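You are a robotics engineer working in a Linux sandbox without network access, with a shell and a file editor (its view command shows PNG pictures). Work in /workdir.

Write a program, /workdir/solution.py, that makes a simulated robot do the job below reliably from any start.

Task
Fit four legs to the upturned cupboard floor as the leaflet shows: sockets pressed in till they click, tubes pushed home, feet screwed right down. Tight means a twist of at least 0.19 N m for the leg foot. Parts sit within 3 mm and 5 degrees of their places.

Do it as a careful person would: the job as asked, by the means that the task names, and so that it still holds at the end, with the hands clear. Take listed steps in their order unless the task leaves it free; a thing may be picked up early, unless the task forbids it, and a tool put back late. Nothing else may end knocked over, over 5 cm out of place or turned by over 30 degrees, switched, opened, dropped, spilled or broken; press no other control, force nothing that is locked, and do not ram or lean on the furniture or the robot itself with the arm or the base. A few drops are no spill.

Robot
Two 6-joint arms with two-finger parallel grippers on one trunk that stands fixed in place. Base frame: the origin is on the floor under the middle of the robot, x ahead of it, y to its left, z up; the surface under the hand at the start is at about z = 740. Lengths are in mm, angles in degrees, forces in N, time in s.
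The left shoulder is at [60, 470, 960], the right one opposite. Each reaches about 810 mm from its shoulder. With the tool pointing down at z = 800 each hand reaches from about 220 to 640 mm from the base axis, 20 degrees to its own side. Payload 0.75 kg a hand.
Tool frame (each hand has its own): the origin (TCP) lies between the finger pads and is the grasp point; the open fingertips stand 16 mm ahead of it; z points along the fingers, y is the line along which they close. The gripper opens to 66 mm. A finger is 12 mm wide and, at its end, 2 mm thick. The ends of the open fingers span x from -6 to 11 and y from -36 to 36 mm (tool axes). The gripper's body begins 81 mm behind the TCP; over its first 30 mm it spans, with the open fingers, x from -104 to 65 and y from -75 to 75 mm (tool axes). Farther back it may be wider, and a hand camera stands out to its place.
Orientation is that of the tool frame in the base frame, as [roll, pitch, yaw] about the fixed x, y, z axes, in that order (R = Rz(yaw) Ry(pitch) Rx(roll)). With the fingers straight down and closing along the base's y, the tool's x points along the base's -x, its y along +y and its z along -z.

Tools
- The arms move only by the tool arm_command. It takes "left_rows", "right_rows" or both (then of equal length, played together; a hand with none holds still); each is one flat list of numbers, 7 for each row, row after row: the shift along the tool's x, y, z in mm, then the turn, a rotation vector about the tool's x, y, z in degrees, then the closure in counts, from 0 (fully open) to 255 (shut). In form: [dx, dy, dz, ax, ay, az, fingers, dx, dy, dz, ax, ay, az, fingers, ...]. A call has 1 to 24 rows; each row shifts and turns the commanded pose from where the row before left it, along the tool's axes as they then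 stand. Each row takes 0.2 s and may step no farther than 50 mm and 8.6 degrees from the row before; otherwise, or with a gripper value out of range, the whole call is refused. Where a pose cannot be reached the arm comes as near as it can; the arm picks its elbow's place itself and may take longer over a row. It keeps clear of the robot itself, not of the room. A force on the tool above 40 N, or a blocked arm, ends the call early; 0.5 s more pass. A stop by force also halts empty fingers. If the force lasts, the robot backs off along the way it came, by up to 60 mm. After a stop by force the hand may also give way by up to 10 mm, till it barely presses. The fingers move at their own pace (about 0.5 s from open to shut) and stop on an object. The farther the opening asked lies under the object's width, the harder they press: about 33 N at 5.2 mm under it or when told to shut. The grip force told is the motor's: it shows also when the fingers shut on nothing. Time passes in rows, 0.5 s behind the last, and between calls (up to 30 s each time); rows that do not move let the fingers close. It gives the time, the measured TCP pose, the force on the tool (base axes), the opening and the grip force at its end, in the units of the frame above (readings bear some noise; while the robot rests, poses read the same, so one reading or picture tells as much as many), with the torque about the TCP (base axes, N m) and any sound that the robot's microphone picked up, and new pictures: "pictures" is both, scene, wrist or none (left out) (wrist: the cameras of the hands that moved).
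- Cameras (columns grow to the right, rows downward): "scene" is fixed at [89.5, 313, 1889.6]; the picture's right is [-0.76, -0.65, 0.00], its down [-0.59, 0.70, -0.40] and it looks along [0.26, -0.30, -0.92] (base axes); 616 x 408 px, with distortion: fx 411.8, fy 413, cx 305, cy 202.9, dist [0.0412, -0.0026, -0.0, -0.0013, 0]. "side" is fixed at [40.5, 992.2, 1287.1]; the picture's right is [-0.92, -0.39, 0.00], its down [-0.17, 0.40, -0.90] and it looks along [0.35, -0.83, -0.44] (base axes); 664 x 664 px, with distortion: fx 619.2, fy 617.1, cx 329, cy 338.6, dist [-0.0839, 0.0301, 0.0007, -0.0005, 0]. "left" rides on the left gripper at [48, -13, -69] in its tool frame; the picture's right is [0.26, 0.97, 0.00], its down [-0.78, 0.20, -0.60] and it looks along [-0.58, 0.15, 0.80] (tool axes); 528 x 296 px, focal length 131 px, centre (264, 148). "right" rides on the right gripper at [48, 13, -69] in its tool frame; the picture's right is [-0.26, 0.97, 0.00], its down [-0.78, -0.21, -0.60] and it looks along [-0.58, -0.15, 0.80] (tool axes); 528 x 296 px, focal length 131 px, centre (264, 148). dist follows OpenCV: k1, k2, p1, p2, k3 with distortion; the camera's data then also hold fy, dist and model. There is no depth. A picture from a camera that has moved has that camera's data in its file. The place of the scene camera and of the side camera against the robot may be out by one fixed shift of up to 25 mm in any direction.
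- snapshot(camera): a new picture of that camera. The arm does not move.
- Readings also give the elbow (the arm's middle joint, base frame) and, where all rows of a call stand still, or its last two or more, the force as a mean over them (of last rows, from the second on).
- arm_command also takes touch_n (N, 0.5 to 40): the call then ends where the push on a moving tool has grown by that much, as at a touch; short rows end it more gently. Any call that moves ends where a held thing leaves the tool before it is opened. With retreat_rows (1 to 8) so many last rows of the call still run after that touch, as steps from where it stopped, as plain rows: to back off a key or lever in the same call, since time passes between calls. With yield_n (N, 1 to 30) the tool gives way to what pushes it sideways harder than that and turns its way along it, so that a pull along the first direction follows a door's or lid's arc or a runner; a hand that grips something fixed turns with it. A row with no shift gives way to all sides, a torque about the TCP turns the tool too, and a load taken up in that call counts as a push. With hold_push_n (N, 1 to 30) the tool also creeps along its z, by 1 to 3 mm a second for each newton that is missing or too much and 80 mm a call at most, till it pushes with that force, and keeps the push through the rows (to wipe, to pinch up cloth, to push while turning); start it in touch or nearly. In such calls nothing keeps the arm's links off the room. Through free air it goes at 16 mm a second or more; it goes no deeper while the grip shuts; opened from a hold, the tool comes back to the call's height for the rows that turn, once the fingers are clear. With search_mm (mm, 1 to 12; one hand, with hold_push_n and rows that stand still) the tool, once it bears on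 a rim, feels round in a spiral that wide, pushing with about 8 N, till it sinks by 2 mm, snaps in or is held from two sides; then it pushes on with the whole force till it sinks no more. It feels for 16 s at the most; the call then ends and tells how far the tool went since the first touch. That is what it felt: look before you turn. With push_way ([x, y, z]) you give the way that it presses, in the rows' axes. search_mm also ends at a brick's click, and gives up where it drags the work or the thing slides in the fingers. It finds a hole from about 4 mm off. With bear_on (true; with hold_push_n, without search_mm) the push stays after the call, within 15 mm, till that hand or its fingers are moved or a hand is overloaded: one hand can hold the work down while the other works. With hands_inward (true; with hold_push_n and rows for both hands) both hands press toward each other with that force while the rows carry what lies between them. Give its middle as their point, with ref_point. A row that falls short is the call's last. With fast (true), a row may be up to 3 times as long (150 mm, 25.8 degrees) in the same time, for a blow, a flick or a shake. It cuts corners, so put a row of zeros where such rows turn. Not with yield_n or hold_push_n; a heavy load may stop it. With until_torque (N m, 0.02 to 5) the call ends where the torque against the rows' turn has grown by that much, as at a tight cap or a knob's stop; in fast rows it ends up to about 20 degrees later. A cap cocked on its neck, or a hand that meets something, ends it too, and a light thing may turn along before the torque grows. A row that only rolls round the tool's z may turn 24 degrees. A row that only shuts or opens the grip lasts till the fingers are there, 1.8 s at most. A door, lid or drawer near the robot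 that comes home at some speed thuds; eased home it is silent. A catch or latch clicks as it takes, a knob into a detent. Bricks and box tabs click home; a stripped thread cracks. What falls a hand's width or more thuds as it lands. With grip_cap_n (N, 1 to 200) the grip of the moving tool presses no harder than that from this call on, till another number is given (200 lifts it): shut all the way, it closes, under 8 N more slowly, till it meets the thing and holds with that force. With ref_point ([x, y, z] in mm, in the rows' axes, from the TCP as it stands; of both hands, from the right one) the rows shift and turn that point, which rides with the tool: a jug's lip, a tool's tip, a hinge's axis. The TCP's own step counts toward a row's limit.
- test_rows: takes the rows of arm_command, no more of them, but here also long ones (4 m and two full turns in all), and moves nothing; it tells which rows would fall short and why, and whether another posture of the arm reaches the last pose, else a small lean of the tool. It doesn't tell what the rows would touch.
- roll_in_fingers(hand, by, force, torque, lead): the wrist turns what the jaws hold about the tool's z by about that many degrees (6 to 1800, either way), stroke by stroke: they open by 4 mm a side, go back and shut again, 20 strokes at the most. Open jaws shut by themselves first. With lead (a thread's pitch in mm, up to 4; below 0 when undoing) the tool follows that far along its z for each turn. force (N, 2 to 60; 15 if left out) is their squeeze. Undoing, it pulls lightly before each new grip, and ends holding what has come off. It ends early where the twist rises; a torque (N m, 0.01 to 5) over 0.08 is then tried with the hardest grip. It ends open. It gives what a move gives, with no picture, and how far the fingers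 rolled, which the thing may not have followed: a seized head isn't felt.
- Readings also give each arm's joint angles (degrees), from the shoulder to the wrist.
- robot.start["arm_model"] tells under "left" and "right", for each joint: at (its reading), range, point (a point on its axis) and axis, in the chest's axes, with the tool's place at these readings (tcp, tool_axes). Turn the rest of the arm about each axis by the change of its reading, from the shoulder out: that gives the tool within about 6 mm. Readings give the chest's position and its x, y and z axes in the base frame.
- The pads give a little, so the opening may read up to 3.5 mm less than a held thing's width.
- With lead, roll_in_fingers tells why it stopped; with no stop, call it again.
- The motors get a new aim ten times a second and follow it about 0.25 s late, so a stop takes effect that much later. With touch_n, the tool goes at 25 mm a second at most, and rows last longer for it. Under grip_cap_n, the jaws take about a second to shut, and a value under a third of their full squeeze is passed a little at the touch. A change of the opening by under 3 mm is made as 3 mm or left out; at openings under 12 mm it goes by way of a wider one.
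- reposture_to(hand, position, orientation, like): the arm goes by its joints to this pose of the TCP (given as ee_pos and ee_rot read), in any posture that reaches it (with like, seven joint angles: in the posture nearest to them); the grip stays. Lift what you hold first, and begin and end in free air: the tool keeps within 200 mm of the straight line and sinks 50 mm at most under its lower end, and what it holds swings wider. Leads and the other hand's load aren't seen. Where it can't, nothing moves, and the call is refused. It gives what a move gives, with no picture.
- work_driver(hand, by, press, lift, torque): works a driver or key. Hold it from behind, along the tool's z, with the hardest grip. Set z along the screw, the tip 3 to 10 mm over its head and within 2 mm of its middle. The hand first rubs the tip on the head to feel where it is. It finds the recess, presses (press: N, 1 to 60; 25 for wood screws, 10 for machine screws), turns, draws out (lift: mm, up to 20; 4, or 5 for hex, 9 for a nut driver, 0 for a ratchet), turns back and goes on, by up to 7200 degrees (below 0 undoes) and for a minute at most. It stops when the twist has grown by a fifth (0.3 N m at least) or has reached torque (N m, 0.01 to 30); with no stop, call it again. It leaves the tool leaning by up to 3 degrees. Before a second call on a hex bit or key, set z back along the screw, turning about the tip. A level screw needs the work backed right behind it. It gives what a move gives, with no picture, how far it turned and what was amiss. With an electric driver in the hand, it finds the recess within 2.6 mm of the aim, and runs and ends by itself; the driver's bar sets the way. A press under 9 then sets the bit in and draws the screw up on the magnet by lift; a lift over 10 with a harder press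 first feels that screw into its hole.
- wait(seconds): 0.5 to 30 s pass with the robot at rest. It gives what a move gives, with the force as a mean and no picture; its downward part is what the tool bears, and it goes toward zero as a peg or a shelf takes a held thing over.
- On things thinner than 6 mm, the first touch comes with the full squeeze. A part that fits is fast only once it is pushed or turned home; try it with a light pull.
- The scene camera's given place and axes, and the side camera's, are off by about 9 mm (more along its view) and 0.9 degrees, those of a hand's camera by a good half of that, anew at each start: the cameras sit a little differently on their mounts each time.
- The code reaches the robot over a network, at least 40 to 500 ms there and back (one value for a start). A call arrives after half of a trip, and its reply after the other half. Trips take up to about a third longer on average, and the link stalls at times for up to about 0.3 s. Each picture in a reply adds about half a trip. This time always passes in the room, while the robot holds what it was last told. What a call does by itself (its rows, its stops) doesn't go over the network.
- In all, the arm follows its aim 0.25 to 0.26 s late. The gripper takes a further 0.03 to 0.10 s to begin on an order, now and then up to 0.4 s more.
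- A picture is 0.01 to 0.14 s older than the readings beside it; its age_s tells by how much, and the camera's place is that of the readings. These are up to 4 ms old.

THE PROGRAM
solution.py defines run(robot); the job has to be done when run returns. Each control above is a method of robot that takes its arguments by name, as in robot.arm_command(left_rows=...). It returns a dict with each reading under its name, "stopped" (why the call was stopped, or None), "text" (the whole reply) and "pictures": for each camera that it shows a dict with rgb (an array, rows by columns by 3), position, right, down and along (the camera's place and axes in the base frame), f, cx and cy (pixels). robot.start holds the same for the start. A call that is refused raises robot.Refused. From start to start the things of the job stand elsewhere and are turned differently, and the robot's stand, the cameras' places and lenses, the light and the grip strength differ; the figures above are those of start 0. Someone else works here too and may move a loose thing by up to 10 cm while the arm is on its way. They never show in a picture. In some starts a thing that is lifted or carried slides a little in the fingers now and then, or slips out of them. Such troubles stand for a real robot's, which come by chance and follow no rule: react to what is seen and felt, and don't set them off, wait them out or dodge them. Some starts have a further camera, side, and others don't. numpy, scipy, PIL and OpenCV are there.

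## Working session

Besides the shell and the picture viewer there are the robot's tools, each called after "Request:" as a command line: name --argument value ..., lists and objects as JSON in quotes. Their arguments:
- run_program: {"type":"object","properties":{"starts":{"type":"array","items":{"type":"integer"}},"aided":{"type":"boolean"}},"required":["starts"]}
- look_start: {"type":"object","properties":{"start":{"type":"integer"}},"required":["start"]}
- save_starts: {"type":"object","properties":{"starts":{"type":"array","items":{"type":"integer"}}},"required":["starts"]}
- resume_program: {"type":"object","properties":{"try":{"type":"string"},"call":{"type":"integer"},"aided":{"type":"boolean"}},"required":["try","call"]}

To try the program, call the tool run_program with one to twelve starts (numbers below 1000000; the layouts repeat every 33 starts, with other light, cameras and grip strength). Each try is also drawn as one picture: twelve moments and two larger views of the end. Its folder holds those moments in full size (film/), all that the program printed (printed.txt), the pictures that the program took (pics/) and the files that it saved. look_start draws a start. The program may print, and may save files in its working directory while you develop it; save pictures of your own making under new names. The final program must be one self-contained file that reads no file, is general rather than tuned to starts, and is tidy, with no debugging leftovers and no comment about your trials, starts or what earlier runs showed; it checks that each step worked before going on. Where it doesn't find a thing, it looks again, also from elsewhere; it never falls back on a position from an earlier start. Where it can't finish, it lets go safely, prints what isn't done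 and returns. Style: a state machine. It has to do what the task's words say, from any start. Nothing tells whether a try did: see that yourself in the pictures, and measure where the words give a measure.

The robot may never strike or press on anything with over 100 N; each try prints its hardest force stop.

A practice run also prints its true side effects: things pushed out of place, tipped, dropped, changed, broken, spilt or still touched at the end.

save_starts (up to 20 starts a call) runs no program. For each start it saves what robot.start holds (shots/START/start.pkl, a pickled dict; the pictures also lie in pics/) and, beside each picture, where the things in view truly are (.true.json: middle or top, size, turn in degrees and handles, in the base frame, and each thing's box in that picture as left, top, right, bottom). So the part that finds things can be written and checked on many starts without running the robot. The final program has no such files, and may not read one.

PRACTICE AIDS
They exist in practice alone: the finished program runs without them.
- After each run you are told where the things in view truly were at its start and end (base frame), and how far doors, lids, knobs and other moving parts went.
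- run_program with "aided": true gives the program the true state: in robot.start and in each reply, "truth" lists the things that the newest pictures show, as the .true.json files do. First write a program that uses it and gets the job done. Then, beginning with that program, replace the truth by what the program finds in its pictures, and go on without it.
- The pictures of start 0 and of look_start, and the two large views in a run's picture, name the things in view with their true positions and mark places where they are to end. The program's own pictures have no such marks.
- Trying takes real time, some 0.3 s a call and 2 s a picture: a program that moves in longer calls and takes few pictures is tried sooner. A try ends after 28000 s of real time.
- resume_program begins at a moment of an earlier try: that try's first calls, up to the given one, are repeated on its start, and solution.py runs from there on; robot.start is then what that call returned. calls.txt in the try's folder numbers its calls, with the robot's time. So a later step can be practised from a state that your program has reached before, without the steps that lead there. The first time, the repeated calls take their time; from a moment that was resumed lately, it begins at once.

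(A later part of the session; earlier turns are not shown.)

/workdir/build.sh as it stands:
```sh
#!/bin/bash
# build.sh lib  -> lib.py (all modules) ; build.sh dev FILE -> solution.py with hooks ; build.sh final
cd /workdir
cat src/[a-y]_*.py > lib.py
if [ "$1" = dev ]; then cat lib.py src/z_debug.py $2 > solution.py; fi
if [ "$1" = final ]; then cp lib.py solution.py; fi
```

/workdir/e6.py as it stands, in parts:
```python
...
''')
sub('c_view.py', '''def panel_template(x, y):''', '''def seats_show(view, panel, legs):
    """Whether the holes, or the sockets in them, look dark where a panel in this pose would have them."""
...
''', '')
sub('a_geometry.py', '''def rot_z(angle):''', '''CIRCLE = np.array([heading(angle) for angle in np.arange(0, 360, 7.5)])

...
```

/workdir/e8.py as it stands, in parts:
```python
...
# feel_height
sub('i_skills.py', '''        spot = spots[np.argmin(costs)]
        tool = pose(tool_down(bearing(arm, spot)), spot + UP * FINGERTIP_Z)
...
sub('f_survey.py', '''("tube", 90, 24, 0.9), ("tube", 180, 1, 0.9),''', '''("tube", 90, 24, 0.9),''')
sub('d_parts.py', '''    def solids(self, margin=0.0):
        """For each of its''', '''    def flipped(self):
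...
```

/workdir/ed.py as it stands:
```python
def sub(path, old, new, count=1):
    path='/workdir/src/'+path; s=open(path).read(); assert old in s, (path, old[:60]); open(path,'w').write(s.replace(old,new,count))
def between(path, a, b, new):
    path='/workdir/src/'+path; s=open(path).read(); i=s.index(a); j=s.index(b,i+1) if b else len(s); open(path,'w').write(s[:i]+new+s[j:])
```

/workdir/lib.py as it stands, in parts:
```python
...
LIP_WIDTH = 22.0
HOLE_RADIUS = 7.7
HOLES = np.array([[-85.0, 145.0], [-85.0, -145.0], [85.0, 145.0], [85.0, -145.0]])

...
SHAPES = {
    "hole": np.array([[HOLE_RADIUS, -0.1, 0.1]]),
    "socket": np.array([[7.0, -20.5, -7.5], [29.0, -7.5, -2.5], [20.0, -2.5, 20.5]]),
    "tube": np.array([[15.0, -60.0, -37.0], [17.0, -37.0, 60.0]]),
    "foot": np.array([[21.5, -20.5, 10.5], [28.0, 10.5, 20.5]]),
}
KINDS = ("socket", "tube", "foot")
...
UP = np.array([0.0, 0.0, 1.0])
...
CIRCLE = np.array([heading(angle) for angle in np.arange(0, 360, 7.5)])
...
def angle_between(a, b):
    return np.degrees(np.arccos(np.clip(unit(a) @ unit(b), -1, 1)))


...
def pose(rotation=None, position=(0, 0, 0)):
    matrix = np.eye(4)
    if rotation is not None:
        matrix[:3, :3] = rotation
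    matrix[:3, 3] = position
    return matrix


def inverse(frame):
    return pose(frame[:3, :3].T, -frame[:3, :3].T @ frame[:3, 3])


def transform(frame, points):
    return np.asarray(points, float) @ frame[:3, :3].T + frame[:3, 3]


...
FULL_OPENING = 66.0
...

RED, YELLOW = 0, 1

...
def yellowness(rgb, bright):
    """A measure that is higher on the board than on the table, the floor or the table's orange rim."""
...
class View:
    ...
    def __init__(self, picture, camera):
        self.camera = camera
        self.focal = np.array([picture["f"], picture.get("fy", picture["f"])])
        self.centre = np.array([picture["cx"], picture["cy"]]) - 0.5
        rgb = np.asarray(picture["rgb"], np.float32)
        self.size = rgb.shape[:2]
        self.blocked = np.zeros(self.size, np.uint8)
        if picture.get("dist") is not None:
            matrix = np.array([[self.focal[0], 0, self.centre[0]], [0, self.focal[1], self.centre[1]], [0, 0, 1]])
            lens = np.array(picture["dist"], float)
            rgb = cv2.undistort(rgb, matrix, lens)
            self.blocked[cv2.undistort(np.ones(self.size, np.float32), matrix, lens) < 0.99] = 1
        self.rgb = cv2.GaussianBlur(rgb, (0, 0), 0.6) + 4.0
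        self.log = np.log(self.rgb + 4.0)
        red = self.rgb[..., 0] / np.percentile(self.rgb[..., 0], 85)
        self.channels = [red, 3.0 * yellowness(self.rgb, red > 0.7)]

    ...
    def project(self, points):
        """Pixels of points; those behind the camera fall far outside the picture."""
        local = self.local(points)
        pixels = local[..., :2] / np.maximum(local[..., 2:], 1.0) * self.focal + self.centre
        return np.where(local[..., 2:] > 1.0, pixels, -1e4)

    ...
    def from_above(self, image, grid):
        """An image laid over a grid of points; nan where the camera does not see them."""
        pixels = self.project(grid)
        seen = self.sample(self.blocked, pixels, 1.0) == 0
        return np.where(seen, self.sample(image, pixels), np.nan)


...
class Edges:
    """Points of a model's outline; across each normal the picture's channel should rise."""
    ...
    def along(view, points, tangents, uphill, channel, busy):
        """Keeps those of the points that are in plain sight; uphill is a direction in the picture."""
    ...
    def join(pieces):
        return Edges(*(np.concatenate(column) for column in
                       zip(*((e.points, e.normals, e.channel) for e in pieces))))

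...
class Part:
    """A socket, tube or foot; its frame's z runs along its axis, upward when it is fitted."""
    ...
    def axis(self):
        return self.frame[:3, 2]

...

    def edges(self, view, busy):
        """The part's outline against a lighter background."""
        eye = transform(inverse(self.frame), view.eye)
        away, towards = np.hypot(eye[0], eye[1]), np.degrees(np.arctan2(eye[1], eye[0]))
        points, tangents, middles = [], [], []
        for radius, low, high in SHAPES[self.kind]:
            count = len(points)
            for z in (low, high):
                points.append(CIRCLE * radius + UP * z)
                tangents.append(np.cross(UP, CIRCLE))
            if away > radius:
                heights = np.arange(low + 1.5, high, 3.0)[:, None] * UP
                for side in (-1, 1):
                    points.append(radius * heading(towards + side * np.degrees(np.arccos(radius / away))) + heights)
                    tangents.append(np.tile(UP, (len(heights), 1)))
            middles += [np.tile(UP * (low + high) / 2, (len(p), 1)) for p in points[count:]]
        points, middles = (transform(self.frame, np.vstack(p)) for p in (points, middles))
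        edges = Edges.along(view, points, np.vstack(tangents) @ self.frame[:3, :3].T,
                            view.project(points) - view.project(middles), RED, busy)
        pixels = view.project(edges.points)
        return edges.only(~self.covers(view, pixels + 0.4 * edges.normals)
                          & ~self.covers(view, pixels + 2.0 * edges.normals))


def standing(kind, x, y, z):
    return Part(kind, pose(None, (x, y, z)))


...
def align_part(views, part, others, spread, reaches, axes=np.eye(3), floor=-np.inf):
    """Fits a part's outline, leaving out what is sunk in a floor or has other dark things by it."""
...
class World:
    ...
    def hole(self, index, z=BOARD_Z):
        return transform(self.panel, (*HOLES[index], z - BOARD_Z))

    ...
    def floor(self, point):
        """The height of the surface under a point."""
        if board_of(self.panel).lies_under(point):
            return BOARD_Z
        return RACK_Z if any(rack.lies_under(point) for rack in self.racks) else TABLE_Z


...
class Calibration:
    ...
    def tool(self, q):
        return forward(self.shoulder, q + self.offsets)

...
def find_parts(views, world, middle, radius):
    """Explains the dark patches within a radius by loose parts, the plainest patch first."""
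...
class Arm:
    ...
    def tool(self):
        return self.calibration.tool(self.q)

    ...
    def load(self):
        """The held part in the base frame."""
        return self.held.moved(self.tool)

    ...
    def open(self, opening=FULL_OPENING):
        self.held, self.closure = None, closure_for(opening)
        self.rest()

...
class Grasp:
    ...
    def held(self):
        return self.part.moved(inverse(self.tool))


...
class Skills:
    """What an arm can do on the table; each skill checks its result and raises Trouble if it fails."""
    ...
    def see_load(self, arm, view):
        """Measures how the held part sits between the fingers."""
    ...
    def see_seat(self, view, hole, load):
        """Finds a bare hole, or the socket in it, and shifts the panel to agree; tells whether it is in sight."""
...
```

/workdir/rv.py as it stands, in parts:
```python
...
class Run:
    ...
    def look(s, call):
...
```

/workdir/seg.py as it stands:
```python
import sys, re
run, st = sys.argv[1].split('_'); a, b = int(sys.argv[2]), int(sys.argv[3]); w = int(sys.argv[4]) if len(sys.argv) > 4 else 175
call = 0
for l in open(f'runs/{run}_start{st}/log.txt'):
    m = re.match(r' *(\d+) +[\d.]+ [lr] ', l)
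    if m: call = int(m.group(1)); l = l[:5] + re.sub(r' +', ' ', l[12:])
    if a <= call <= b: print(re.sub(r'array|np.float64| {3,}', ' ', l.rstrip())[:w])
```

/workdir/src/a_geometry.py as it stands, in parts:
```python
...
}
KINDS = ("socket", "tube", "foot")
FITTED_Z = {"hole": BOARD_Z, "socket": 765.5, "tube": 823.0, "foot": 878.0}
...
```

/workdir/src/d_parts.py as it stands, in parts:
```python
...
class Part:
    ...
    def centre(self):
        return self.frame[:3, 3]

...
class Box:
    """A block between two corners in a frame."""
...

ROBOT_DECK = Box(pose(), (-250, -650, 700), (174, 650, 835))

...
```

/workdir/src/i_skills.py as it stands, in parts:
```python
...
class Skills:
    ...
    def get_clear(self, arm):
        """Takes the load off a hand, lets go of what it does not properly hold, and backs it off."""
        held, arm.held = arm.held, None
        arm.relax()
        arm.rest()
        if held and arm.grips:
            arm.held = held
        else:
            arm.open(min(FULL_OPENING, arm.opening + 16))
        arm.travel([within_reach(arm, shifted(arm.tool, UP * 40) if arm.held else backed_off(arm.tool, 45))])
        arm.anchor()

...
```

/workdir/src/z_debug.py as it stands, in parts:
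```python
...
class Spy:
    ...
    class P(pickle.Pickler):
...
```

View /workdir/v/a.png

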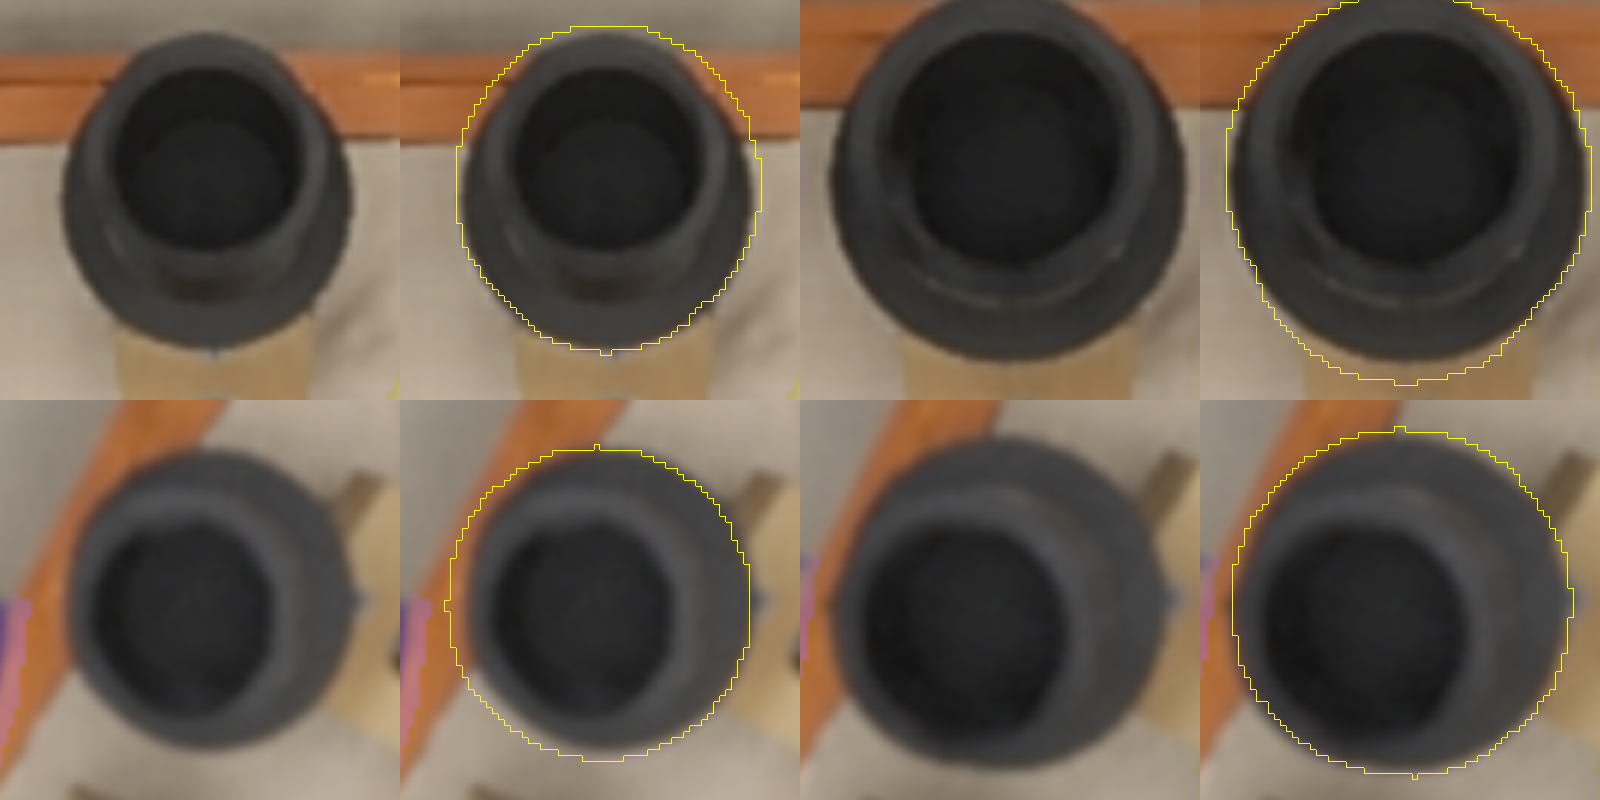

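```bash
cd /workdir && python3 - <<'EOF'
from rv import *
R=Run('041_start12'); l=[l for l in R.looks if l['call']==140][0]
print([t for t in l['truth'] if t['tilt']>20])
R=Run('041_start16'); l=[l for l in R.looks if l['call']==215][0]
print([t for t in l['truth'] if t['tilt']>20])
EOF
python3 seg.py 041_3 345 375 150
```

```text
[{'name': 'leg socket', 'centre': [282.0, 294.0, 760.0], 'size': [58.0, 58.0, 41.0], 'yaw': 89.0, 'tilt': 34, 'foot_top_z': [727.0, 794.0]}]
[{'name': 'leg socket', 'centre': [287.0, 279.0, 761.0], 'size': [58.0, 58.0, 41.0], 'yaw': 50.0, 'tilt': 29, 'foot_top_z': [723.0, 799.0]}]
 345 r rest<open P 455.1 -76.4 832.0 z 0.1 -0.4 q6 -88 F 8.2 8.2 -3.3 M -0.06 e [ 0.0 -2.3 -0.3 -0.1 -0.2 -0.1] g 54.1
 346 r travel<go P 329.7 -187.6 897.3 z -0.3 -0.3 q6 3 F 8.1 6.6 -1.9 M 0.10 e [ 0.4 -1.2 -0.3 0.0 -0.1 0.5] g 54.1
 347 r look<approach P 329.7 -187.6 897.3 z -0.3 -0.3 q6 3 F 7.1 5.5 -1.4 M 0.07 e [ 0.4 -1.2 -0.3 0.0 -0.1 0.5] g 54.1
 TRUE tube(331,-185,800.0 t0 y-81) pane(367,58,758.0 t0 y-90)
 find_parts 0.5s tube(327.6,-188.4,798.7 t3.0)
 348 r hook<settle P 326.0 -187.9 873.9 z 0.5 0.4 q6 4 F 1.8 0.2 3.0 M 0.18 e [ 0.3 -0.1 -0.5 0.2 0.1 0.2] g 54.1
 349 r look<pick P 325.9 -187.9 873.7 z 0.5 0.4 q6 4 F 1.5 0.3 3.5 M 0.14 e [ 0.3 -0.1 -0.5 0.2 0.2 0.2] g 54.1
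 TRUE tube(331,-185,800.0 t0 y-81) pane(367,58,758.0 t0 y-90)
 align_part tube(327.0,-188.6,798.1 t4.8) 54 0.66
 350 r hook<settle P 325.5 -191.5 868.3 z 0.1 0.1 q6 3 F 2.0 1.0 2.9 M 0.12 e [ 0.3 -0.1 -0.5 0.2 0.3 0.4] g 54.1
 351 r advance<advance_to P 326.1 -190.8 859.9 z 0.1 0.1 q6 3 F 2.0 -0.4 4.0 M 0.09 e [ 0.3 -0.2 -0.3 0.1 0.2 0.4] g 54.1
 352 r advance<advance_to P 325.8 -191.0 852.4 z 0.2 0.1 q6 3 F 1.5 0.3 3.2 M 0.10 e [ 0.2 -0.0 -0.3 0.2 0.0 0.3] g 54.1
 353 r advance<advance_to P 325.9 -190.8 847.8 z 0.1 -0.0 q6 3 F 1.1 1.1 2.9 M 0.06 e [ 0.2 -0.1 -0.2 0.2 -0.1 0.2] g 54.1
 354 r advance<advance_to P 325.8 -191.1 842.5 z 0.1 -0.0 q6 3 F 0.7 -1.0 2.9 M 0.02 e [ 0.2 -0.1 -0.3 0.2 -0.0 0.3] g 54.1
 355 r shut<grip P 325.6 -191.2 842.3 z 0.1 -0.0 q6 3 F 0.6 -0.2 3.4 M 0.00 e [ 0.2 -0.1 -0.3 0.2 0.0 0.3] g 31.4
 356 r advance<pick P 325.4 -190.9 871.2 z -0.2 -0.3 q6 3 F 0.3 -0.4 -4.8 M 0.06 e [ 0.2 -1.6 -1.0 0.3 0.1 0.1] g 31.4
=== FIT call 356 t 640
 357 r travel<go P 298.8 -111.5 915.2 z -1.7 -2.9 q6 3 F 3.2 3.6 0.7 M 0.00 e [ 4.1 3.2 -6.6 0.2 3.4 -0.9] g 0.0 stopped in row 5 (right hand): the he
!!! TROUBLE stopped in row 5 (right hand): the held thing left the tool; the commanded pose is now the measured one
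=== RECOVER call 357 t 642
 358 r relax<get_clear P 298.4 -112.5 915.5 z -1.8 -3.1 q6 3 F 0.0 0.6 -3.1 M 0.00 e [ 0.0 -0.8 -0.4 -0.0 -0.2 0.0] g 0.0
 359 r rest<get_clear P 298.5 -112.3 915.7 z -1.7 -3.0 q6 3 F 1.2 1.8 -3.9 M 0.00 e [ 0.0 -0.8 -0.4 -0.0 -0.1 0.0] g 0.0
 360 r rest<open P 298.6 -112.0 916.0 z -1.7 -2.9 q6 3 F 1.6 2.1 -3.1 M -0.04 e [ 0.0 -0.8 -0.4 0.0 -0.1 0.0] g 15.8
 361 r travel<get_clear P 299.3 -110.2 960.2 z -1.8 -3.1 q6 3 F 0.2 0.8 -5.0 M 0.07 e [-0.0 -0.9 -0.4 -0.1 -0.1 0.1] g 15.8
 362 r anchor<get_clear P 299.6 -109.9 960.3 z -1.8 -3.0 q6 3 F 2.4 3.8 0.7 M 0.00 e [ 0.0 -0.9 -0.4 -0.1 0.0 0.1] g 15.8
 363 r travel<go P 303.2 6.9 977.4 z 6.5 12.6 q6 3 F -5.1 -9.8 -1.6 M -0.06 e [-0.1 0.1 -2.3 0.0 0.4 -0.8] g 15.8
 364 r rest<open P 303.5 7.7 977.5 z 6.6 12.7 q6 3 F -4.9 -9.4 -2.5 M -0.10 e [-0.1 -0.0 -2.2 0.0 0.4 -0.8] g 66.0
 365 r look<look_at P 303.5 7.8 977.6 z 6.6 12.7 q6 3 F -5.0 -9.6 -2.3 M -0.16 e [-0.1 -0.0 -2.1 0.1 0.4 -0.8] g 66.0
 TRUE pane(367,58,758.0 t0 y-90)
 see_panel 0.5s ( ([364.7,  67.6, 756.2]),  ([-0.4,  0.1,  0.2]))
 366 r travel<go P 301.2 -88.8 924.2 z -13.1 6.8 q6 -11 F 6.6 8.6 -1.1 M -0.10 e [-0.6 -1.5 -0.4 0.1 0.4 -1.0] g 66.0
 367 r look<look_at P 301.1 -88.8 924.2 z -13.1 6.8 q6 -11 F 7.1 8.4 -0.5 M -0.10 e [-0.7 -1.5 -0.4 0.1 0.4 -1.0] g 66.0
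 TRUE tube(328,-79,783.0 t98 y-14) sock(283,-77,766.0 t0 y90) pane(367,58,758.0 t0 y-90)
 see_panel 0.3s ( ([363.7,  67.8, 759.0]),  ([-0.1,  0.1,  0.5]))
 368 r travel<go P 336.5 -136.7 951.9 z -13.2 7.1 q6 -13 F 1.5 2.2 -3.9 M -0.16 e [-0.6 -2.1 -0.0 0.2 -0.4 -0.8] g 66.0
 369 r look<look_at P 336.6 -136.7 952.1 z -13.2 7.1 q6 -13 F 1.2 2.0 -4.2 M -0.16 e [-0.6 -2.1 0.0 0.2 -0.5 -0.8] g 66.0
 TRUE tube(328,-79,783.0 t98 y-14) pane(367,58,758.0 t0 y-90)
 370 r travel<go P 258.7 -84.5 953.8 z 11.9 -9.0 q6 18 F 2.5 5.1 -1.7 M 0.04 e [ 0.2 -1.7 -0.2 -0.1 -0.1 0.3] g 66.0
 371 r look<look_at P 258.9 -84.5 954.0 z 11.9 -9.0 q6 18 F 2.7 5.3 -1.8 M 0.03 e [ 0.2 -1.7 -0.1 -0.1 -0.1 0.3] g 66.0
 TRUE sock(283,-77,766.0 t0 y90) pane(367,58,758.0 t0 y-90)
 see_panel 0.2s ( ([365.3,  66.8, 756.5]),  ([-0.1,  0.2,  0.4]))
 find_parts 0.5s tube(325.6,-81.1,780.3 t96.8)
=== CHOOSE call 371 t 658
=== PICK call 371 t 658 right tube(429.5,-317.3,798.7 t0.0) pitch 0 open 54 -> hole 3
 372 r anchor<take_over P 258.9 -83.7 954.4 z 12.0 -8.7 q6 18 F 5.3 10.9 0.6 M 0.08 e [ 0.2 -1.7 -0.2 -0.1 0.1 0.2] g 66.0
 373 r rest<open P 259.0 -84.1 954.1 z 12.1 -8.7 q6 18 F 4.5 10.0 0.4 M 0.04 e [ 0.1 -1.6 -0.4 -0.0 0.3 0.1] g 54.1
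 374 r travel<go P 430.2 -315.0 898.8 z -0.3 -0.2 q6 -5 F 6.6 4.5 -2.8 M -0.09 e [-0.3 -1.4 0.4 0.1 -0.6 -0.6] g 54.1
 375 r look<approach P 430.2 -315.0 898.8 z -0.3 -0.2 q6 -5 F 6.5 3.2 -1.6 M -0.02 e [-0.3 -1.4 0.4 0.1 -0.6 -0.6] g 54.1
 TRUE tube(431,-317,800.0 t0 y166) pane(367,58,758.0 t0 y-90)
 find_parts 0.7s tube(429.3,-317.2,797.9 t0.4) tube(504.4,-334.9,798.7 t1.5)
```

```bash
cd /workdir && cat > t32.py <<'EOF'
from rv import *
rs=np.arange(10,22.1,1.0); print(' '*12,rs)
for name in sorted(glob.glob('runs/041_*'))+sorted(glob.glob('runs/039_*'))[:6]:
    R=Run(name.split('/')[-1]); P=[]
    for l in R.looks:
        if l['tag']!='pick' or len(P)>2: continue
        T=[t for t in l['truth'] if 'socket' in t['name'] and t['tilt']<2]
        job,arm,v=R.look(l['call']); w=job.world
        p=min(w.loose,key=lambda p:np.linalg.norm(p.centre-arm.tool[:3,3]))
        if p.kind!='socket' or p.tilt>8 or not any(np.linalg.norm(t['centre']-p.centre)<20 for t in T): continue
        f=align_part([v],standing('socket',*p.centre),[],(.5,.5,.5,4,4,2),(5,3,2,2),floor=w.floor(p.centre))
        P.append([np.nanmedian(v.from_above(v.channels[0],transform(f.frame,CIRCLE*r+UP*20.5))) for r in rs])
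    if P: print(name[5:].ljust(12),np.mean(P,0))
EOF
OMP_NUM_THREADS=1 python3 t32.py
```

```text
             [10. 11. 12. 13. 14. 15. 16. 17. 18. 19. 20. 21. 22.]
041_start12  [0.06 0.06 0.06 0.07 0.09 0.12 0.14 0.18 0.19 0.24 0.41 0.55 0.6 ]
041_start14  [0.06 0.06 0.07 0.07 0.09 0.12 0.13 0.16 0.19 0.23 0.36 0.5  0.58]
041_start16  [0.09 0.09 0.09 0.09 0.1  0.12 0.16 0.19 0.22 0.26 0.37 0.55 0.66]
041_start26  [0.07 0.07 0.07 0.08 0.09 0.12 0.15 0.17 0.19 0.25 0.41 0.53 0.69]
041_start29  [0.09 0.09 0.09 0.09 0.11 0.13 0.16 0.21 0.23 0.26 0.32 0.45 0.67]
041_start3   [0.08 0.08 0.08 0.08 0.09 0.14 0.18 0.21 0.23 0.26 0.39 0.59 0.7 ]
041_start32  [0.07 0.07 0.07 0.08 0.1  0.13 0.17 0.21 0.23 0.27 0.41 0.62 0.77]
041_start4   [0.08 0.08 0.08 0.08 0.09 0.13 0.17 0.2  0.22 0.27 0.35 0.59 0.73]
041_start6   [0.07 0.07 0.07 0.08 0.1  0.13 0.15 0.19 0.2  0.25 0.32 0.46 0.54]
041_start7   [0.07 0.07 0.07 0.08 0.09 0.13 0.14 0.18 0.2  0.25 0.34 0.48 0.6 ]
041_start8   [0.1  0.1  0.1  0.11 0.12 0.15 0.18 0.23 0.26 0.3  0.4  0.54 0.62]
041_start9   [0.08 0.08 0.08 0.08 0.09 0.12 0.17 0.2  0.22 0.24 0.29 0.38 0.44]
039_start10  [0.06 0.06 0.06 0.06 0.07 0.1  0.12 0.15 0.16 0.21 0.28 0.44 0.51]
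039_start15  [0.07 0.07 0.07 0.07 0.09 0.12 0.14 0.18 0.19 0.22 0.32 0.48 0.54]
039_start20  [0.07 0.07 0.07 0.07 0.09 0.11 0.15 0.18 0.2  0.23 0.32 0.51 0.63]
039_start23  [0.1  0.1  0.1  0.1  0.12 0.14 0.18 0.21 0.24 0.28 0.39 0.55 0.63]
039_start26  [0.07 0.07 0.08 0.08 0.09 0.13 0.15 0.18 0.2  0.27 0.41 0.51 0.66]
039_start28  [0.08 0.08 0.08 0.09 0.1  0.13 0.16 0.19 0.22 0.26 0.32 0.45 0.56]
```

```bash
cd /workdir && cat > e9.py <<'EOF'
from ed import *
sub('c_view.py','RED, YELLOW = 0, 1','# The channels of a picture: its brightness in red, its yellowness, and its shades of black.\nRED, YELLOW, BLACK = 0, 1, 2')
sub('c_view.py','self.channels = [red, 3.0 * yellowness(self.rgb, red > 0.7)]','self.channels = [red, 3.0 * yellowness(self.rgb, red > 0.7), 0.35 * np.log(np.clip(red, 0.03, 0.24))]')
sub('a_geometry.py','HOLE_RADIUS = 7.7\n','HOLE_RADIUS, BORE_RADIUS = 7.7, 15.2\n')
sub('d_parts.py','''    def edges(self, view, busy):
        """The part's outline against a lighter background."""
''','''    def edges(self, view, busy):
        """The part's outline and, from near by, the edge of a socket's bore, which shows how it leans."""
        mouth = UP * SHAPES[self.kind][-1, 2]
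        eye = transform(inverse(self.frame), view.eye) - mouth
        if self.kind != "socket" or angle_between(eye, UP) > 65 or np.linalg.norm(eye) > 2.1 * view.focal[0]:
            return self.outline(view, busy)
        points = transform(self.frame, mouth + CIRCLE * BORE_RADIUS)
        bore = Edges.along(view, points, np.cross(UP, CIRCLE) @ self.frame[:3, :3].T,
                           view.project(points) - view.project(transform(self.frame, mouth)), BLACK, busy)
        return Edges.join([self.outline(view, busy), bore])

    def outline(self, view, busy):
        """The part's outline against a lighter background."""
''')
EOF
cp lib.py lib_old.py; python3 e9.py; ./build.sh lib; cat > t33.py <<'EOF'
from rv import *
import multiprocessing as mp
def d(p): return 't%2.0f/%4.0f'%(p.tilt,np.degrees(np.arctan2(p.axis[1],p.axis[0])))
def one(name):
    R=Run(name); out=[]; crops=[]
    for l in R.looks:
        if l['tag'] not in ('pick','approach'): continue
        job,arm,v=R.look(l['call']); w=job.world
        c=transform(arm.tool,(0,0,45 if l['tag']=='pick' else 70))
        T=[t for t in l['truth'] if 'socket' in t['name'] and np.linalg.norm(t['centre']-c)<35]
        if not T: continue
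        t=T[0]; old=min(w.loose,key=lambda p:np.linalg.norm(p.centre-c))
        w.loose=[p for p in w.loose if p is not old]
        F=[p for p in find_parts([v],w,old.centre,95.) if np.linalg.norm(p.centre-old.centre)<25]
        if not F: out.append((name,l['call'],l['tag'],t['tilt'],'NONE')); continue
        p=F[0]; f=align_part([v],p,[],(2,2,2,4,4,2),(5,3,2,2),floor=w.floor(p.centre))
        out.append((name,l['call'],l['tag'][:4],t['tilt'],p.kind,p.tilt,d(p),d(old),round(f.share,2)))
    return out
if __name__=='__main__':
    names=[n.split('/')[-1] for n in sorted(glob.glob('runs/041_*'))+sorted(glob.glob('runs/039_*'))]
    with mp.Pool(2) as P: O=sum(P.map(one,names),[])
    up=[o for o in O if o[3]<8 and len(o)>5]
    print('upright',len(up),'tilt err',np.percentile([abs(o[5]-o[3]) for o in up],(50,90,100)),'share',np.percentile([o[-1] for o in up],(0,5,50)))
    for o in O:
        if len(o)==5 or o[3]>=8 or abs(o[5]-o[3])>6 or o[4]!='socket' or o[-1]<.78: print(*o[:5],*o[6:])
EOF
OMP_NUM_THREADS=1 python3 t33.py | sed 's/_start/_/; s/socket//'
```

```text
upright 211 tilt err [2.31 3.16 3.93] share [0.86 0.93 0.98]
041_12 138 appr 34  t33/ 179 t 0/-115 0.98
041_12 140 pick 34  t33/ 179 t 2/-155 0.96
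041_14 207 appr 30  t28/  79 t31/  79 0.98
041_14 209 pick 30  t28/  82 t32/  79 0.91
041_16 166 appr 29  t28/ 179 t21/  70 0.99
041_16 213 appr 29  t28/-179 t26/ 136 0.95
041_16 215 pick 29  t29/ 178 t24/ 130 0.97
041_16 237 appr 8  t 7/ 177 t26/ 126 0.99
041_16 240 pick 8  t 6/ 173 t24/ 100 0.91
041_16 250 appr 8  t 7/ 176 t20/ 121 0.98
041_16 252 pick 8  t 7/ 170 t18/ 124 0.88
041_16 349 appr 29  t28/  59 t 1/  83 0.99
041_16 360 appr 29  t28/  57 t30/  58 0.93
041_16 363 pick 29  t28/  60 t28/  56 0.92
041_26 188 appr 29  t28/ 100 t31/  95 0.99
041_26 191 pick 29  t28/ 101 t31/  97 0.98
041_29 226 appr 30  t28/  84 t30/  83 0.97
041_29 228 pick 30  t28/  86 t33/  88 0.93
041_3 212 appr 29  t28/ 119 t30/ 117 0.98
041_3 221 pick 29  t28/ 124 t26/ 127 0.92
041_3 282 appr 29  t28/  40 t30/  40 0.96
041_3 285 pick 29  t29/  39 t28/  40 1.0
041_32 160 appr 29  t28/  96 t27/  91 0.98
041_32 163 pick 29 NONE
041_32 193 appr 29  t27/  85 t29/  82 0.99
041_32 196 pick 29  t27/  86 t30/  81 0.96
041_32 228 appr 30  t29/  97 t30/  97 0.98
041_32 231 pick 30  t29/  97 t28/  97 0.94
041_4 122 approach 30 NONE
041_4 131 appr 30  t27/ -94 t27/ -87 0.96
041_4 133 pick 30  t27/ -94 t30/ -89 0.92
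041_6 296 appr 30  t30/  -4 t30/  -3 1.0
041_6 298 pick 30  t30/  -2 t30/  -3 1.0
041_7 214 appr 30  t29/-176 t30/-178 0.97
041_7 223 pick 30  t30/-175 t31/-171 0.94
041_8 256 appr 29  t28/  84 t29/  86 0.98
041_8 265 pick 29  t28/  86 t28/  85 0.92
041_9 192 approach 0 NONE
041_9 249 appr 30  t27/ 102 t28/   7 0.97
041_9 258 appr 30  t28/  99 t26/  99 0.93
041_9 266 pick 30  t28/ 101 t26/ 101 0.88
039_15 252 appr 29  t27/ 107 t29/ 107 0.96
039_15 255 pick 29  t26/ 105 t31/ 104 0.91
039_20 318 appr 30  t27/ -13 t28/ -13 1.0
039_20 321 pick 30  t27/ -13 t28/ -13 0.94
039_23 292 appr 29  t29/   8 t31/   8 0.95
039_23 295 pick 29  t29/   7 t29/   7 1.0
039_26 185 appr 29  t28/  97 t33/ -44 0.91
039_26 188 pick 29  t28/  98 t35/ -40 0.89
039_30 305 appr 30  t29/  50 t30/  48 1.0
039_30 307 pick 30  t29/  50 t29/  50 0.99
039_4 123 appr 30  t27/ -92 t33/ -95 0.93
039_4 126 pick 30  t27/ -94 t31/ -89 0.92
039_8 306 appr 29  t29/  85 t25/-148 0.94
039_8 314 appr 29  t28/  85 t31/  85 0.94
039_8 317 pick 29  t28/  86 t30/  86 0.96
```

```bash
cd /workdir && cat > t34.py <<'EOF'
from rv import *
import multiprocessing as mp
new_edges=Part.edges
def one(name):
    R=Run(name); L=[];S=[]; V=[]
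    for l in R.looks:
        if l['tag']=='see_target' and l['held'][0] in('socket','tube'):
            res=[]
            for e in (Part.outline,new_edges):
                Part.edges=e
                job,arm,v=R.look(l['call']); w=job.world; sk=Skills(w); sk.see_load(arm,v); ok=sk.see_seat(v,job.hole,arm.load)
                res.append((transform(arm.tool,arm.tip),arm.load.axis,w.hole(job.hole),ok))
            a,b=res
            (L if l['held'][0]=='socket' else S).append([*(inverse(arm.tool)[:3,:3]@(b[0]-a[0])),angle_between(a[1],b[1]),*(inverse(arm.tool)[:3,:3]@(b[2]-a[2]))[:2],a[3],b[3]])
    # first survey
    c0=[c for c,n,d in R.states if n=='CHOOSE'][0]
    looks=[l for l in R.looks if l['call']<=c0 and l['tag']=='look_at']
    views=[R.look(l['call'])[2] for l in looks]; job=R.job([c for c,n,d in R.states if n=='SURVEY'][0]); w=job.world
    T={tuple(t['centre']):t for l in looks for t in l['truth'] if t['name'].split()[-1] in KINDS}.values()
    out=[]
    for e in (Part.outline,new_edges):
        Part.edges=e; F=find_parts(views,w,w.panel[:3,3],750.); bad=[]
        for t in T:
            p=min(F,key=lambda p:np.linalg.norm(p.centre-t['centre']))
            if np.linalg.norm(p.centre-t['centre'])>30 or p.kind!=t['name'].split()[-1] or abs(p.tilt-t['tilt'])>9: bad.append('%s t%d as %s t%d'%(t['name'][4:],t['tilt'],p.kind,p.tilt))
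        out.append((len(F),len(T),bad))
    return name,L,S,out
if __name__=='__main__':
    names=[n.split('/')[-1] for n in sorted(glob.glob('runs/041_*'))+sorted(glob.glob('runs/039_*'))]
    with mp.Pool(2) as P: O=P.map(one,names)
    for k,n in ((1,'socket held'),(2,'tube held')):
        A=np.array(sum([o[k] for o in O],[]),float); print(n,len(A),'mean',A.mean(0),'sd',A.std(0),'max',np.abs(A).max(0))
    for o in O:
        if any(x[2] or x[0]!=12 for x in o[3]): print(o[0],o[3])
EOF
OMP_NUM_THREADS=1 python3 t34.py
```

```text
socket held 178 mean [-0.81 -0.01 -0.04  2.95  0.    0.    1.    1.  ] sd [0.29 0.05 0.37 1.11 0.   0.   0.   0.  ] max [2.23 0.21 2.49 9.92 0.01 0.02 1.   1.  ]
tube held 207 mean [ 0.    0.    0.    0.    0.02 -0.    1.    1.  ] sd [0.   0.   0.   0.   0.04 0.01 0.   0.  ] max [0.   0.   0.   0.   0.24 0.09 1.   1.  ]
041_start12 [(12, 12, ['socket t34 as socket t0']), (12, 12, [])]
041_start16 [(12, 12, ['socket t0 as socket t14']), (12, 12, [])]
041_start8 [(12, 12, ['socket t0 as socket t9']), (12, 12, ['socket t0 as socket t9'])]
039_start30 [(12, 12, ['tube t0 as tube t0']), (12, 12, ['tube t0 as tube t0'])]
039_start4 [(12, 12, ['socket t30 as socket t20']), (12, 12, ['socket t30 as socket t20'])]
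039_start8 [(12, 12, ['socket t0 as socket t10']), (12, 12, ['socket t0 as socket t9'])]
```

```bash
cd /workdir && cat > t35.py <<'EOF'
from rv import *
import multiprocessing as mp
new_edges=Part.edges
def one(name):
    R=Run(name); L=[]
    for l in R.looks:
        if l['tag'] in('see_target','set_down') and l['held'][0]=='socket':
            res=[]
            for e in (Part.outline,new_edges):
                Part.edges=e
                job,arm,v=R.look(l['call']); w=job.world; sk=Skills(w); sk.see_load(arm,v); res.append(arm.load.tilt); res.append(np.degrees(arm.held.axis[0]))
            t=min([t for t in l['truth'] if 'socket' in t['name']],key=lambda t:np.linalg.norm(t['centre']-arm.load.centre))
            L.append([t['tilt'],*res])
    return L
if __name__=='__main__':
    names=[n.split('/')[-1] for n in sorted(glob.glob('runs/041_*'))+sorted(glob.glob('runs/039_*'))]
    with mp.Pool(2) as P: A=np.array(sum(P.map(one,names),[]))
    for t in np.unique(A[:,0]): B=A[A[:,0]==t]; print(t,len(B),'old',B[:,1].mean().round(1),B[:,1].std().round(1),'new',B[:,3].mean().round(1),B[:,3].std().round(1),'axis x old/new',np.median(B[:,2]).round(1),np.median(B[:,4]).round(1))
EOF
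OMP_NUM_THREADS=1 python3 t35.py
```

```text
0.0 68 old 0.5 0.3 new 3.0 0.9 axis x old/new 0.1 3.1
1.0 102 old 0.7 0.4 new 3.2 1.0 axis x old/new -0.0 2.9
2.0 30 old 1.1 0.4 new 3.6 1.6 axis x old/new -0.1 3.1
3.0 8 old 1.6 0.7 new 3.2 1.6 axis x old/new -0.2 2.9
4.0 4 old 1.9 1.7 new 2.9 1.5 axis x old/new 28.5 29.7
5.0 4 old 2.6 0.4 new 4.1 2.0 axis x old/new -2.6 -0.5
6.0 1 old 3.4 0.0 new 0.9 0.0 axis x old/new 4.8 2.0
10.0 1 old 4.2 0.0 new 14.1 0.0 axis x old/new 4.0 13.8
12.0 1 old 2.4 0.0 new 15.8 0.0 axis x old/new 2.1 15.3
16.0 2 old 2.3 1.8 new 11.1 2.7 axis x old/new 18.8 10.0
```

```bash
cd /workdir && cat > e10.py <<'EOF'
from ed import *
sub('a_geometry.py','HOLE_RADIUS, BORE_RADIUS = 7.7, 15.2\n','HOLE_RADIUS = 7.7\n')
sub('a_geometry.py','KINDS = (','BORE_RADIUS, BORE_TOP = 15.2, 18.5\nKINDS = (')
sub('d_parts.py','        mouth = UP * SHAPES[self.kind][-1, 2]\n','        mouth = UP * BORE_TOP\n')
EOF
python3 e10.py; ./build.sh lib; cat > t36.py <<'EOF'
from rv import *
import multiprocessing as mp
def one(name):
    R=Run(name); L=[]
    for l in R.looks:
        if l['tag'] in('see_target','set_down') and l['held'][0]=='socket':
            res=[]
            job,arm,v=R.look(l['call']); w=job.world; sk=Skills(w); h=arm.held
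            for r,z in OPT:
                lib.BORE_RADIUS,lib.BORE_TOP=r,z; arm.held=h
                sk.see_load(arm,v); res.append((arm.load.tilt,np.degrees(arm.held.axis[0]),arm.held.centre[2]))
            t=min([t for t in l['truth'] if 'socket' in t['name']],key=lambda t:np.linalg.norm(t['centre']-arm.load.centre))
            L.append([(t['tilt'],*r) for r in res])
    return L
OPT=[(15.2,18.5),(15.2,17.5),(14.7,18.5),(15.7,18.5),(15.2,16.5)]
if __name__=='__main__':
    names=[n.split('/')[-1] for n in sorted(glob.glob('runs/041_*'))+sorted(glob.glob('runs/039_*'))]
    with mp.Pool(2) as P: A=np.array(sum(P.map(one,names),[]))
    for k,o in enumerate(OPT):
        B=A[:,k]; m=B[:,0]<=1
        print(o,'tilt for true<=1: %.2f sd %.2f'%(B[m,1].mean(),B[m,1].std()),'axis x %.2f'%np.median(B[m,2]),'z %.1f'%np.median(B[m,3]),'big',[(int(b[0]),round(b[1],1)) for b in B if b[0]>4])
EOF
OMP_NUM_THREADS=1 python3 t36.py | sed 's/np.float64//g'
```

```text
(15.2, 18.5) tilt for true<=1: 1.89 sd 0.89 axis x 1.57 z 17.4 big [(16, (13.2)), (16, (15.6)), (5, (1.2)), (6, (2.0)), (5, (6.1)), (10, (13.2)), (12, (15.1)), (5, (5.2)), (5, (5.3))]
(15.2, 17.5) tilt for true<=1: 1.38 sd 0.78 axis x 0.67 z 17.3 big [(16, (13.3)), (16, (15.8)), (5, (0.3)), (6, (3.1)), (5, (4.9)), (10, (12.7)), (12, (14.7)), (5, (6.5)), (5, (6.2))]
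(14.7, 18.5) tilt for true<=1: 3.13 sd 1.20 axis x 2.81 z 17.0 big [(16, (11.5)), (16, (14.0)), (5, (2.0)), (6, (1.2)), (5, (7.1)), (10, (14.6)), (12, (16.4)), (5, (4.1)), (5, (3.7))]
(15.7, 18.5) tilt for true<=1: 1.12 sd 0.65 axis x 0.34 z 17.9 big [(16, (8.0)), (16, (17.0)), (5, (0.6)), (6, (1.9)), (5, (4.7)), (10, (11.9)), (12, (13.7)), (5, (5.9)), (5, (6.4))]
(15.2, 16.5) tilt for true<=1: 1.19 sd 0.79 axis x -0.23 z 17.3 big [(16, (13.0)), (16, (15.7)), (5, (0.6)), (6, (3.7)), (5, (3.6)), (10, (12.0)), (12, (14.0)), (5, (7.8)), (5, (7.9))]
```

```bash
cd /workdir && sed -i 's/^OPT=.*/OPT=[(15.7,18.0),(16.0,18.5),(16.0,19.2),(16.3,19.5),(16.3,20.5),(16.7,20.5)]/' t36.py && OMP_NUM_THREADS=1 python3 t36.py | sed 's/np.float64//g'
```

```text
(15.7, 18.0) tilt for true<=1: 1.05 sd 0.67 axis x -0.04 z 17.7 big [(16, (8.2)), (16, (17.3)), (5, (0.4)), (6, (2.4)), (5, (4.3)), (10, (11.7)), (12, (13.5)), (5, (6.5)), (5, (7.0))]
(16.0, 18.5) tilt for true<=1: 0.98 sd 0.66 axis x -0.41 z 18.1 big [(16, (6.4)), (16, (17.7)), (5, (0.3)), (6, (2.5)), (5, (3.9)), (10, (11.1)), (12, (12.8)), (5, (6.5)), (5, (7.1))]
(16.0, 19.2) tilt for true<=1: 1.00 sd 0.64 axis x 0.05 z 18.4 big [(16, (5.9)), (16, (17.0)), (5, (0.4)), (6, (2.0)), (5, (4.4)), (10, (11.4)), (12, (13.0)), (5, (5.8)), (5, (6.3))]
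(16.3, 19.5) tilt for true<=1: 1.34 sd 1.77 axis x -0.53 z 18.6 big [(16, (4.7)), (16, (0.9)), (5, (0.2)), (6, (2.5)), (5, (4.1)), (10, (10.8)), (12, (12.3)), (5, (6.4)), (5, (6.6))]
(16.3, 20.5) tilt for true<=1: 1.28 sd 0.94 axis x -0.11 z 18.6 big [(16, (1.5)), (16, (15.7)), (5, (0.9)), (6, (1.3)), (5, (5.1)), (10, (11.4)), (12, (13.1)), (5, (4.9)), (5, (5.3))]
(16.7, 20.5) tilt for true<=1: 1.30 sd 1.07 axis x -0.62 z 18.2 big [(16, (0.7)), (16, (16.5)), (5, (0.3)), (6, (2.0)), (5, (4.5)), (10, (10.7)), (12, (12.3)), (5, (5.6)), (5, (6.0))]
```

```bash
cd /workdir && cat > e11.py <<'EOF'
from ed import *
sub('a_geometry.py','BORE_RADIUS, BORE_TOP = 15.2, 18.5','BORE_RADIUS, BORE_TOP = 15.8, 18.5')
sub('i_skills.py','''        else:
            arm.open(min(FULL_OPENING, arm.opening + 16))
''','''        else:
            for step in (4, 12):
                arm.open(min(FULL_OPENING, arm.opening + step))
''')
EOF
python3 e11.py; ./build.sh lib; OMP_NUM_THREADS=1 python3 t33.py | sed 's/_start/_/; s/socket//' | awk 'NR==1 || /041_12|041_16|039_26|NONE/'; for r in 041_start26 039_start15; do grep -E "settle|SLIDE|advance<drag" runs/$r/log.txt | grep -E "=== SLIDE|g [34]\.[0-9]" | tail -19 | grep -v drag | cut -c1-150; done
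```

```text
upright 210 tilt err [0.67 1.61 2.65] share [0.86 0.93 0.98]
041_12 138 appr 34  t35/ 179 t 0/-115 0.99
041_12 140 pick 34  t35/ 180 t 2/-155 0.96
041_16 166 appr 29  t31/-178 t21/  70 0.98
041_16 213 appr 29  t29/-176 t26/ 136 0.98
041_16 215 pick 29  t29/-178 t24/ 130 0.98
041_16 237 appr 8  t 7/-169 t26/ 126 0.99
041_16 240 pick 8  t 7/-175 t24/ 100 0.92
041_16 250 appr 8  t 7/-171 t20/ 121 1.0
041_16 252 pick 8  t 7/-176 t18/ 124 0.92
041_16 349 appr 29  t32/  58 t 1/  83 1.0
041_16 360 appr 29  t27/  57 t30/  58 1.0
041_16 363 pick 29  t27/  58 t28/  56 0.93
041_32 163 pick 29 NONE
041_4 122 approach 30 NONE
041_9 192 approach 0 NONE
041_9 195 pick 0 NONE
039_26 185 appr 29  t32/  98 t33/ -44 0.98
039_26 188 pick 29  t32/  99 t35/ -40 0.98
1126 2078.6 l trim<settle                P  509.6  181.2 780.2 z  -0.4   0.5 q6   -4 F  -2.2   0.9   2.5 M  0.03 e [ 0.2 -0.6 -0.2  0.1  0.2 -0.0] g 3
=== SLIDE call 1374 t 2528 (array([511.2, 169.5]), array([344.1, 190.1]))
1381 2539.4 l hook<settle                P  198.1  186.4 801.3 z -28.0  -0.9 q6   -1 F   1.9  -1.2   2.3 M -0.18 e [-0.5  2.5  0.7 -1.8 -2.4  1.1] g 3
1382 2540.2 l hook<settle                P  197.8  186.7 801.0 z -28.0  -0.8 q6   -1 F   1.5  -1.2   2.2 M -0.14 e [-0.9  5.3  1.4 -3.0 -4.8  2.3] g 3
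=== SLIDE call 1394 t 2558 (array([511.2, 169.5]), array([342.2, 189.5]))
1400 2568.3 l hook<settle                P  196.6  196.1 804.4 z -28.1  -1.3 q6  -60 F   0.1   0.4   2.2 M -0.11 e [-0.5  3.9 -0.1 -1.3 -2.9  1.2] g 3
1401 2569.3 l hook<settle                P  196.5  196.2 804.4 z -28.1  -1.2 q6  -60 F  -0.6   0.4   2.1 M -0.03 e [-0.8  7.4  0.1 -2.3 -5.5  2.4] g 3
=== SLIDE call 1413 t 2588 (array([511.2, 169.5]), array([342.8, 189.5]))
1419 2600.9 l hook<settle                P  191.5  188.7 798.4 z -28.7  -0.2 q6  148 F   2.3  -2.3   1.7 M -0.01 e [ 0.3  2.6 -0.7 -1.2 -2.1  2.0] g 3
1420 2602.6 l hook<settle                P  190.5  189.5 783.8 z -28.9   0.2 q6  150 F  -2.6   2.1   3.3 M -0.01 e [ 0.8  3.0 -1.5 -1.6 -2.5  2.4] g 3
1421 2604.2 l hook<settle                P  193.7  187.1 780.5 z -28.6  -0.6 q6  150 F  -4.1   3.2   2.9 M  0.02 e [ 0.9  2.9 -1.9 -1.5 -2.1  2.2] g 3
1422 2605.5 l trim<settle                P  194.6  185.4 780.6 z -28.6  -1.0 q6  150 F  -4.0   4.2   3.2 M  0.02 e [ 0.8  2.9 -1.8 -1.3 -2.5  2.1] g 3
 122  258.8 l trim<settle                P  561.6  122.7 779.8 z   9.7  -6.6 q6    2 F  -2.9   1.0   1.8 M  0.08 e [ 0.3 -0.4 -0.9  0.1  0.4  0.2] g 3
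=== SLIDE call 516 t 1030 (array([347.5, 196.6]), array([349.4, 184.7]))
 524 1048.0 r hook<settle                P  341.7  -60.0 795.0 z   6.2  10.0 q6   -3 F   1.0   0.9   3.6 M  0.10 e [ 0.4 -0.4 -0.2 -0.0  0.1  0.2] g 4
 525 1050.7 r hook<settle                P  341.1  -58.1 800.0 z   6.6  10.1 q6   -3 F  -0.2   0.2   2.7 M  0.06 e [ 0.4 -0.4 -0.3  0.1  0.3  0.2] g 4
=== SLIDE call 1178 t 2349 (array([412.7, 172.0]), array([352.1, 196.1]))
1184 2360.1 l hook<settle                P  200.1  212.8 800.4 z -28.5  -0.4 q6   -0 F   2.2  -1.2   2.4 M -0.04 e [-0.1  2.4  0.6 -1.4 -3.0  1.3] g 4
1185 2361.2 l hook<settle                P  199.9  213.0 800.3 z -28.6  -0.3 q6   -0 F   1.2  -0.4   3.1 M -0.05 e [-0.0  5.2  0.8 -2.3 -5.7  2.5] g 4
1186 2362.3 l hook<settle                P  199.8  213.1 800.2 z -28.6  -0.3 q6   -0 F   2.0   0.7   2.2 M -0.05 e [ 0.1  8.0  0.9 -3.3 -8.3  3.8] g 4
1187 2363.3 l hook<settle                P  199.6  213.3 800.1 z -28.6  -0.3 q6   -0 F   1.6  -1.4   2.4 M -0.08 e [  0.1  10.9   1.0  -4.2 -11.0   5.
1188 2364.4 l hook<settle                P  199.3  213.5 800.0 z -28.6  -0.3 q6   -0 F   0.7  -0.3   2.2 M -0.08 e [  0.2  13.7   1.1  -5.1 -13.6   6.
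=== SLIDE call 1203 t 2388 (array([412.7, 172.0]), array([349.2, 194.9]))
1209 2403.4 l hook<settle                P  199.4  209.7 779.3 z -23.8   0.1 q6  147 F   1.0  -1.0   3.6 M  0.00 e [ 0.4 -0.3  0.1 -0.2 -0.0  0.3] g 4
1210 2406.1 l hook<settle                P  203.2  206.6 783.0 z -23.2  -0.6 q6  147 F   0.3  -2.1   2.7 M  0.00 e [ 0.3 -0.1  0.0 -0.0  0.2  0.0] g 4
```

```bash
cd /workdir && cat > e12.py <<'EOF'
from ed import *
sub('d_parts.py','ROBOT_DECK = Box(pose(), (-250, -650, 700), (174, 650, 835))','# The robot\'s own deck, with the room above it that its arms will not enter.\nROBOT_DECK = Box(pose(), (-250, -650, 700), (174, 650, 862))')
EOF
python3 e12.py; ./build.sh lib; OMP_NUM_THREADS=1 python3 sim.py > sim.out 2>&1; awk '{print $1, $NF}' sim.out | tr '\n' ';'; echo; grep -E "^(26|15| 5|30|10) " sim.out | grep -oE "^ ?[0-9]+|slide[LR][^)]*\)" | tr '\n' ' '
```

```text
0 OK;1 OK;2 OK;3 OK;4 OK;5 OK;6 OK;7 OK;8 OK;9 OK;10 OK;11 OK;12 OK;13 OK;14 OK;15 OK;16 OK;17 OK;18 OK;19 OK;20 OK;21 OK;22 OK;23 OK;24 OK;25 OK;26 OK;27 OK;28 OK;29 OK;30 OK;31 OK;32 OK;
 5 slideL[-111, -28](l36 s53 y37 r1) slideL[-130, -25](l36 s46 y-67 r0) slideL[1, 0](l18 s39 y-33 r-1) 10 slideL[-110, 27](l24 s42 y-47 r0) slideL[0, 1](l30 s46 y7 r1) 15 slideL[-65, 16](l12 s32 y-48 r0) slideL[-65, 25](l6 s27 y-230 r0) slideL[0, 9](l30 s46 y15 r0) 26 slideL[-165, 25](l36 s52 y-35 r0) slideL[-110, 12](l30 s46 y15 r0) slideL[-165, 25](l18 s33 y-53 r0) slideL[1, 0](l30 s46 y12 r-1) 30 slideL[-111, -28](l36 s53 y37 r1) slideL[-130, -25](l36 s46 y-67 r0) slideL[1, 0](l24 s40 y-28 r-1) 
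```

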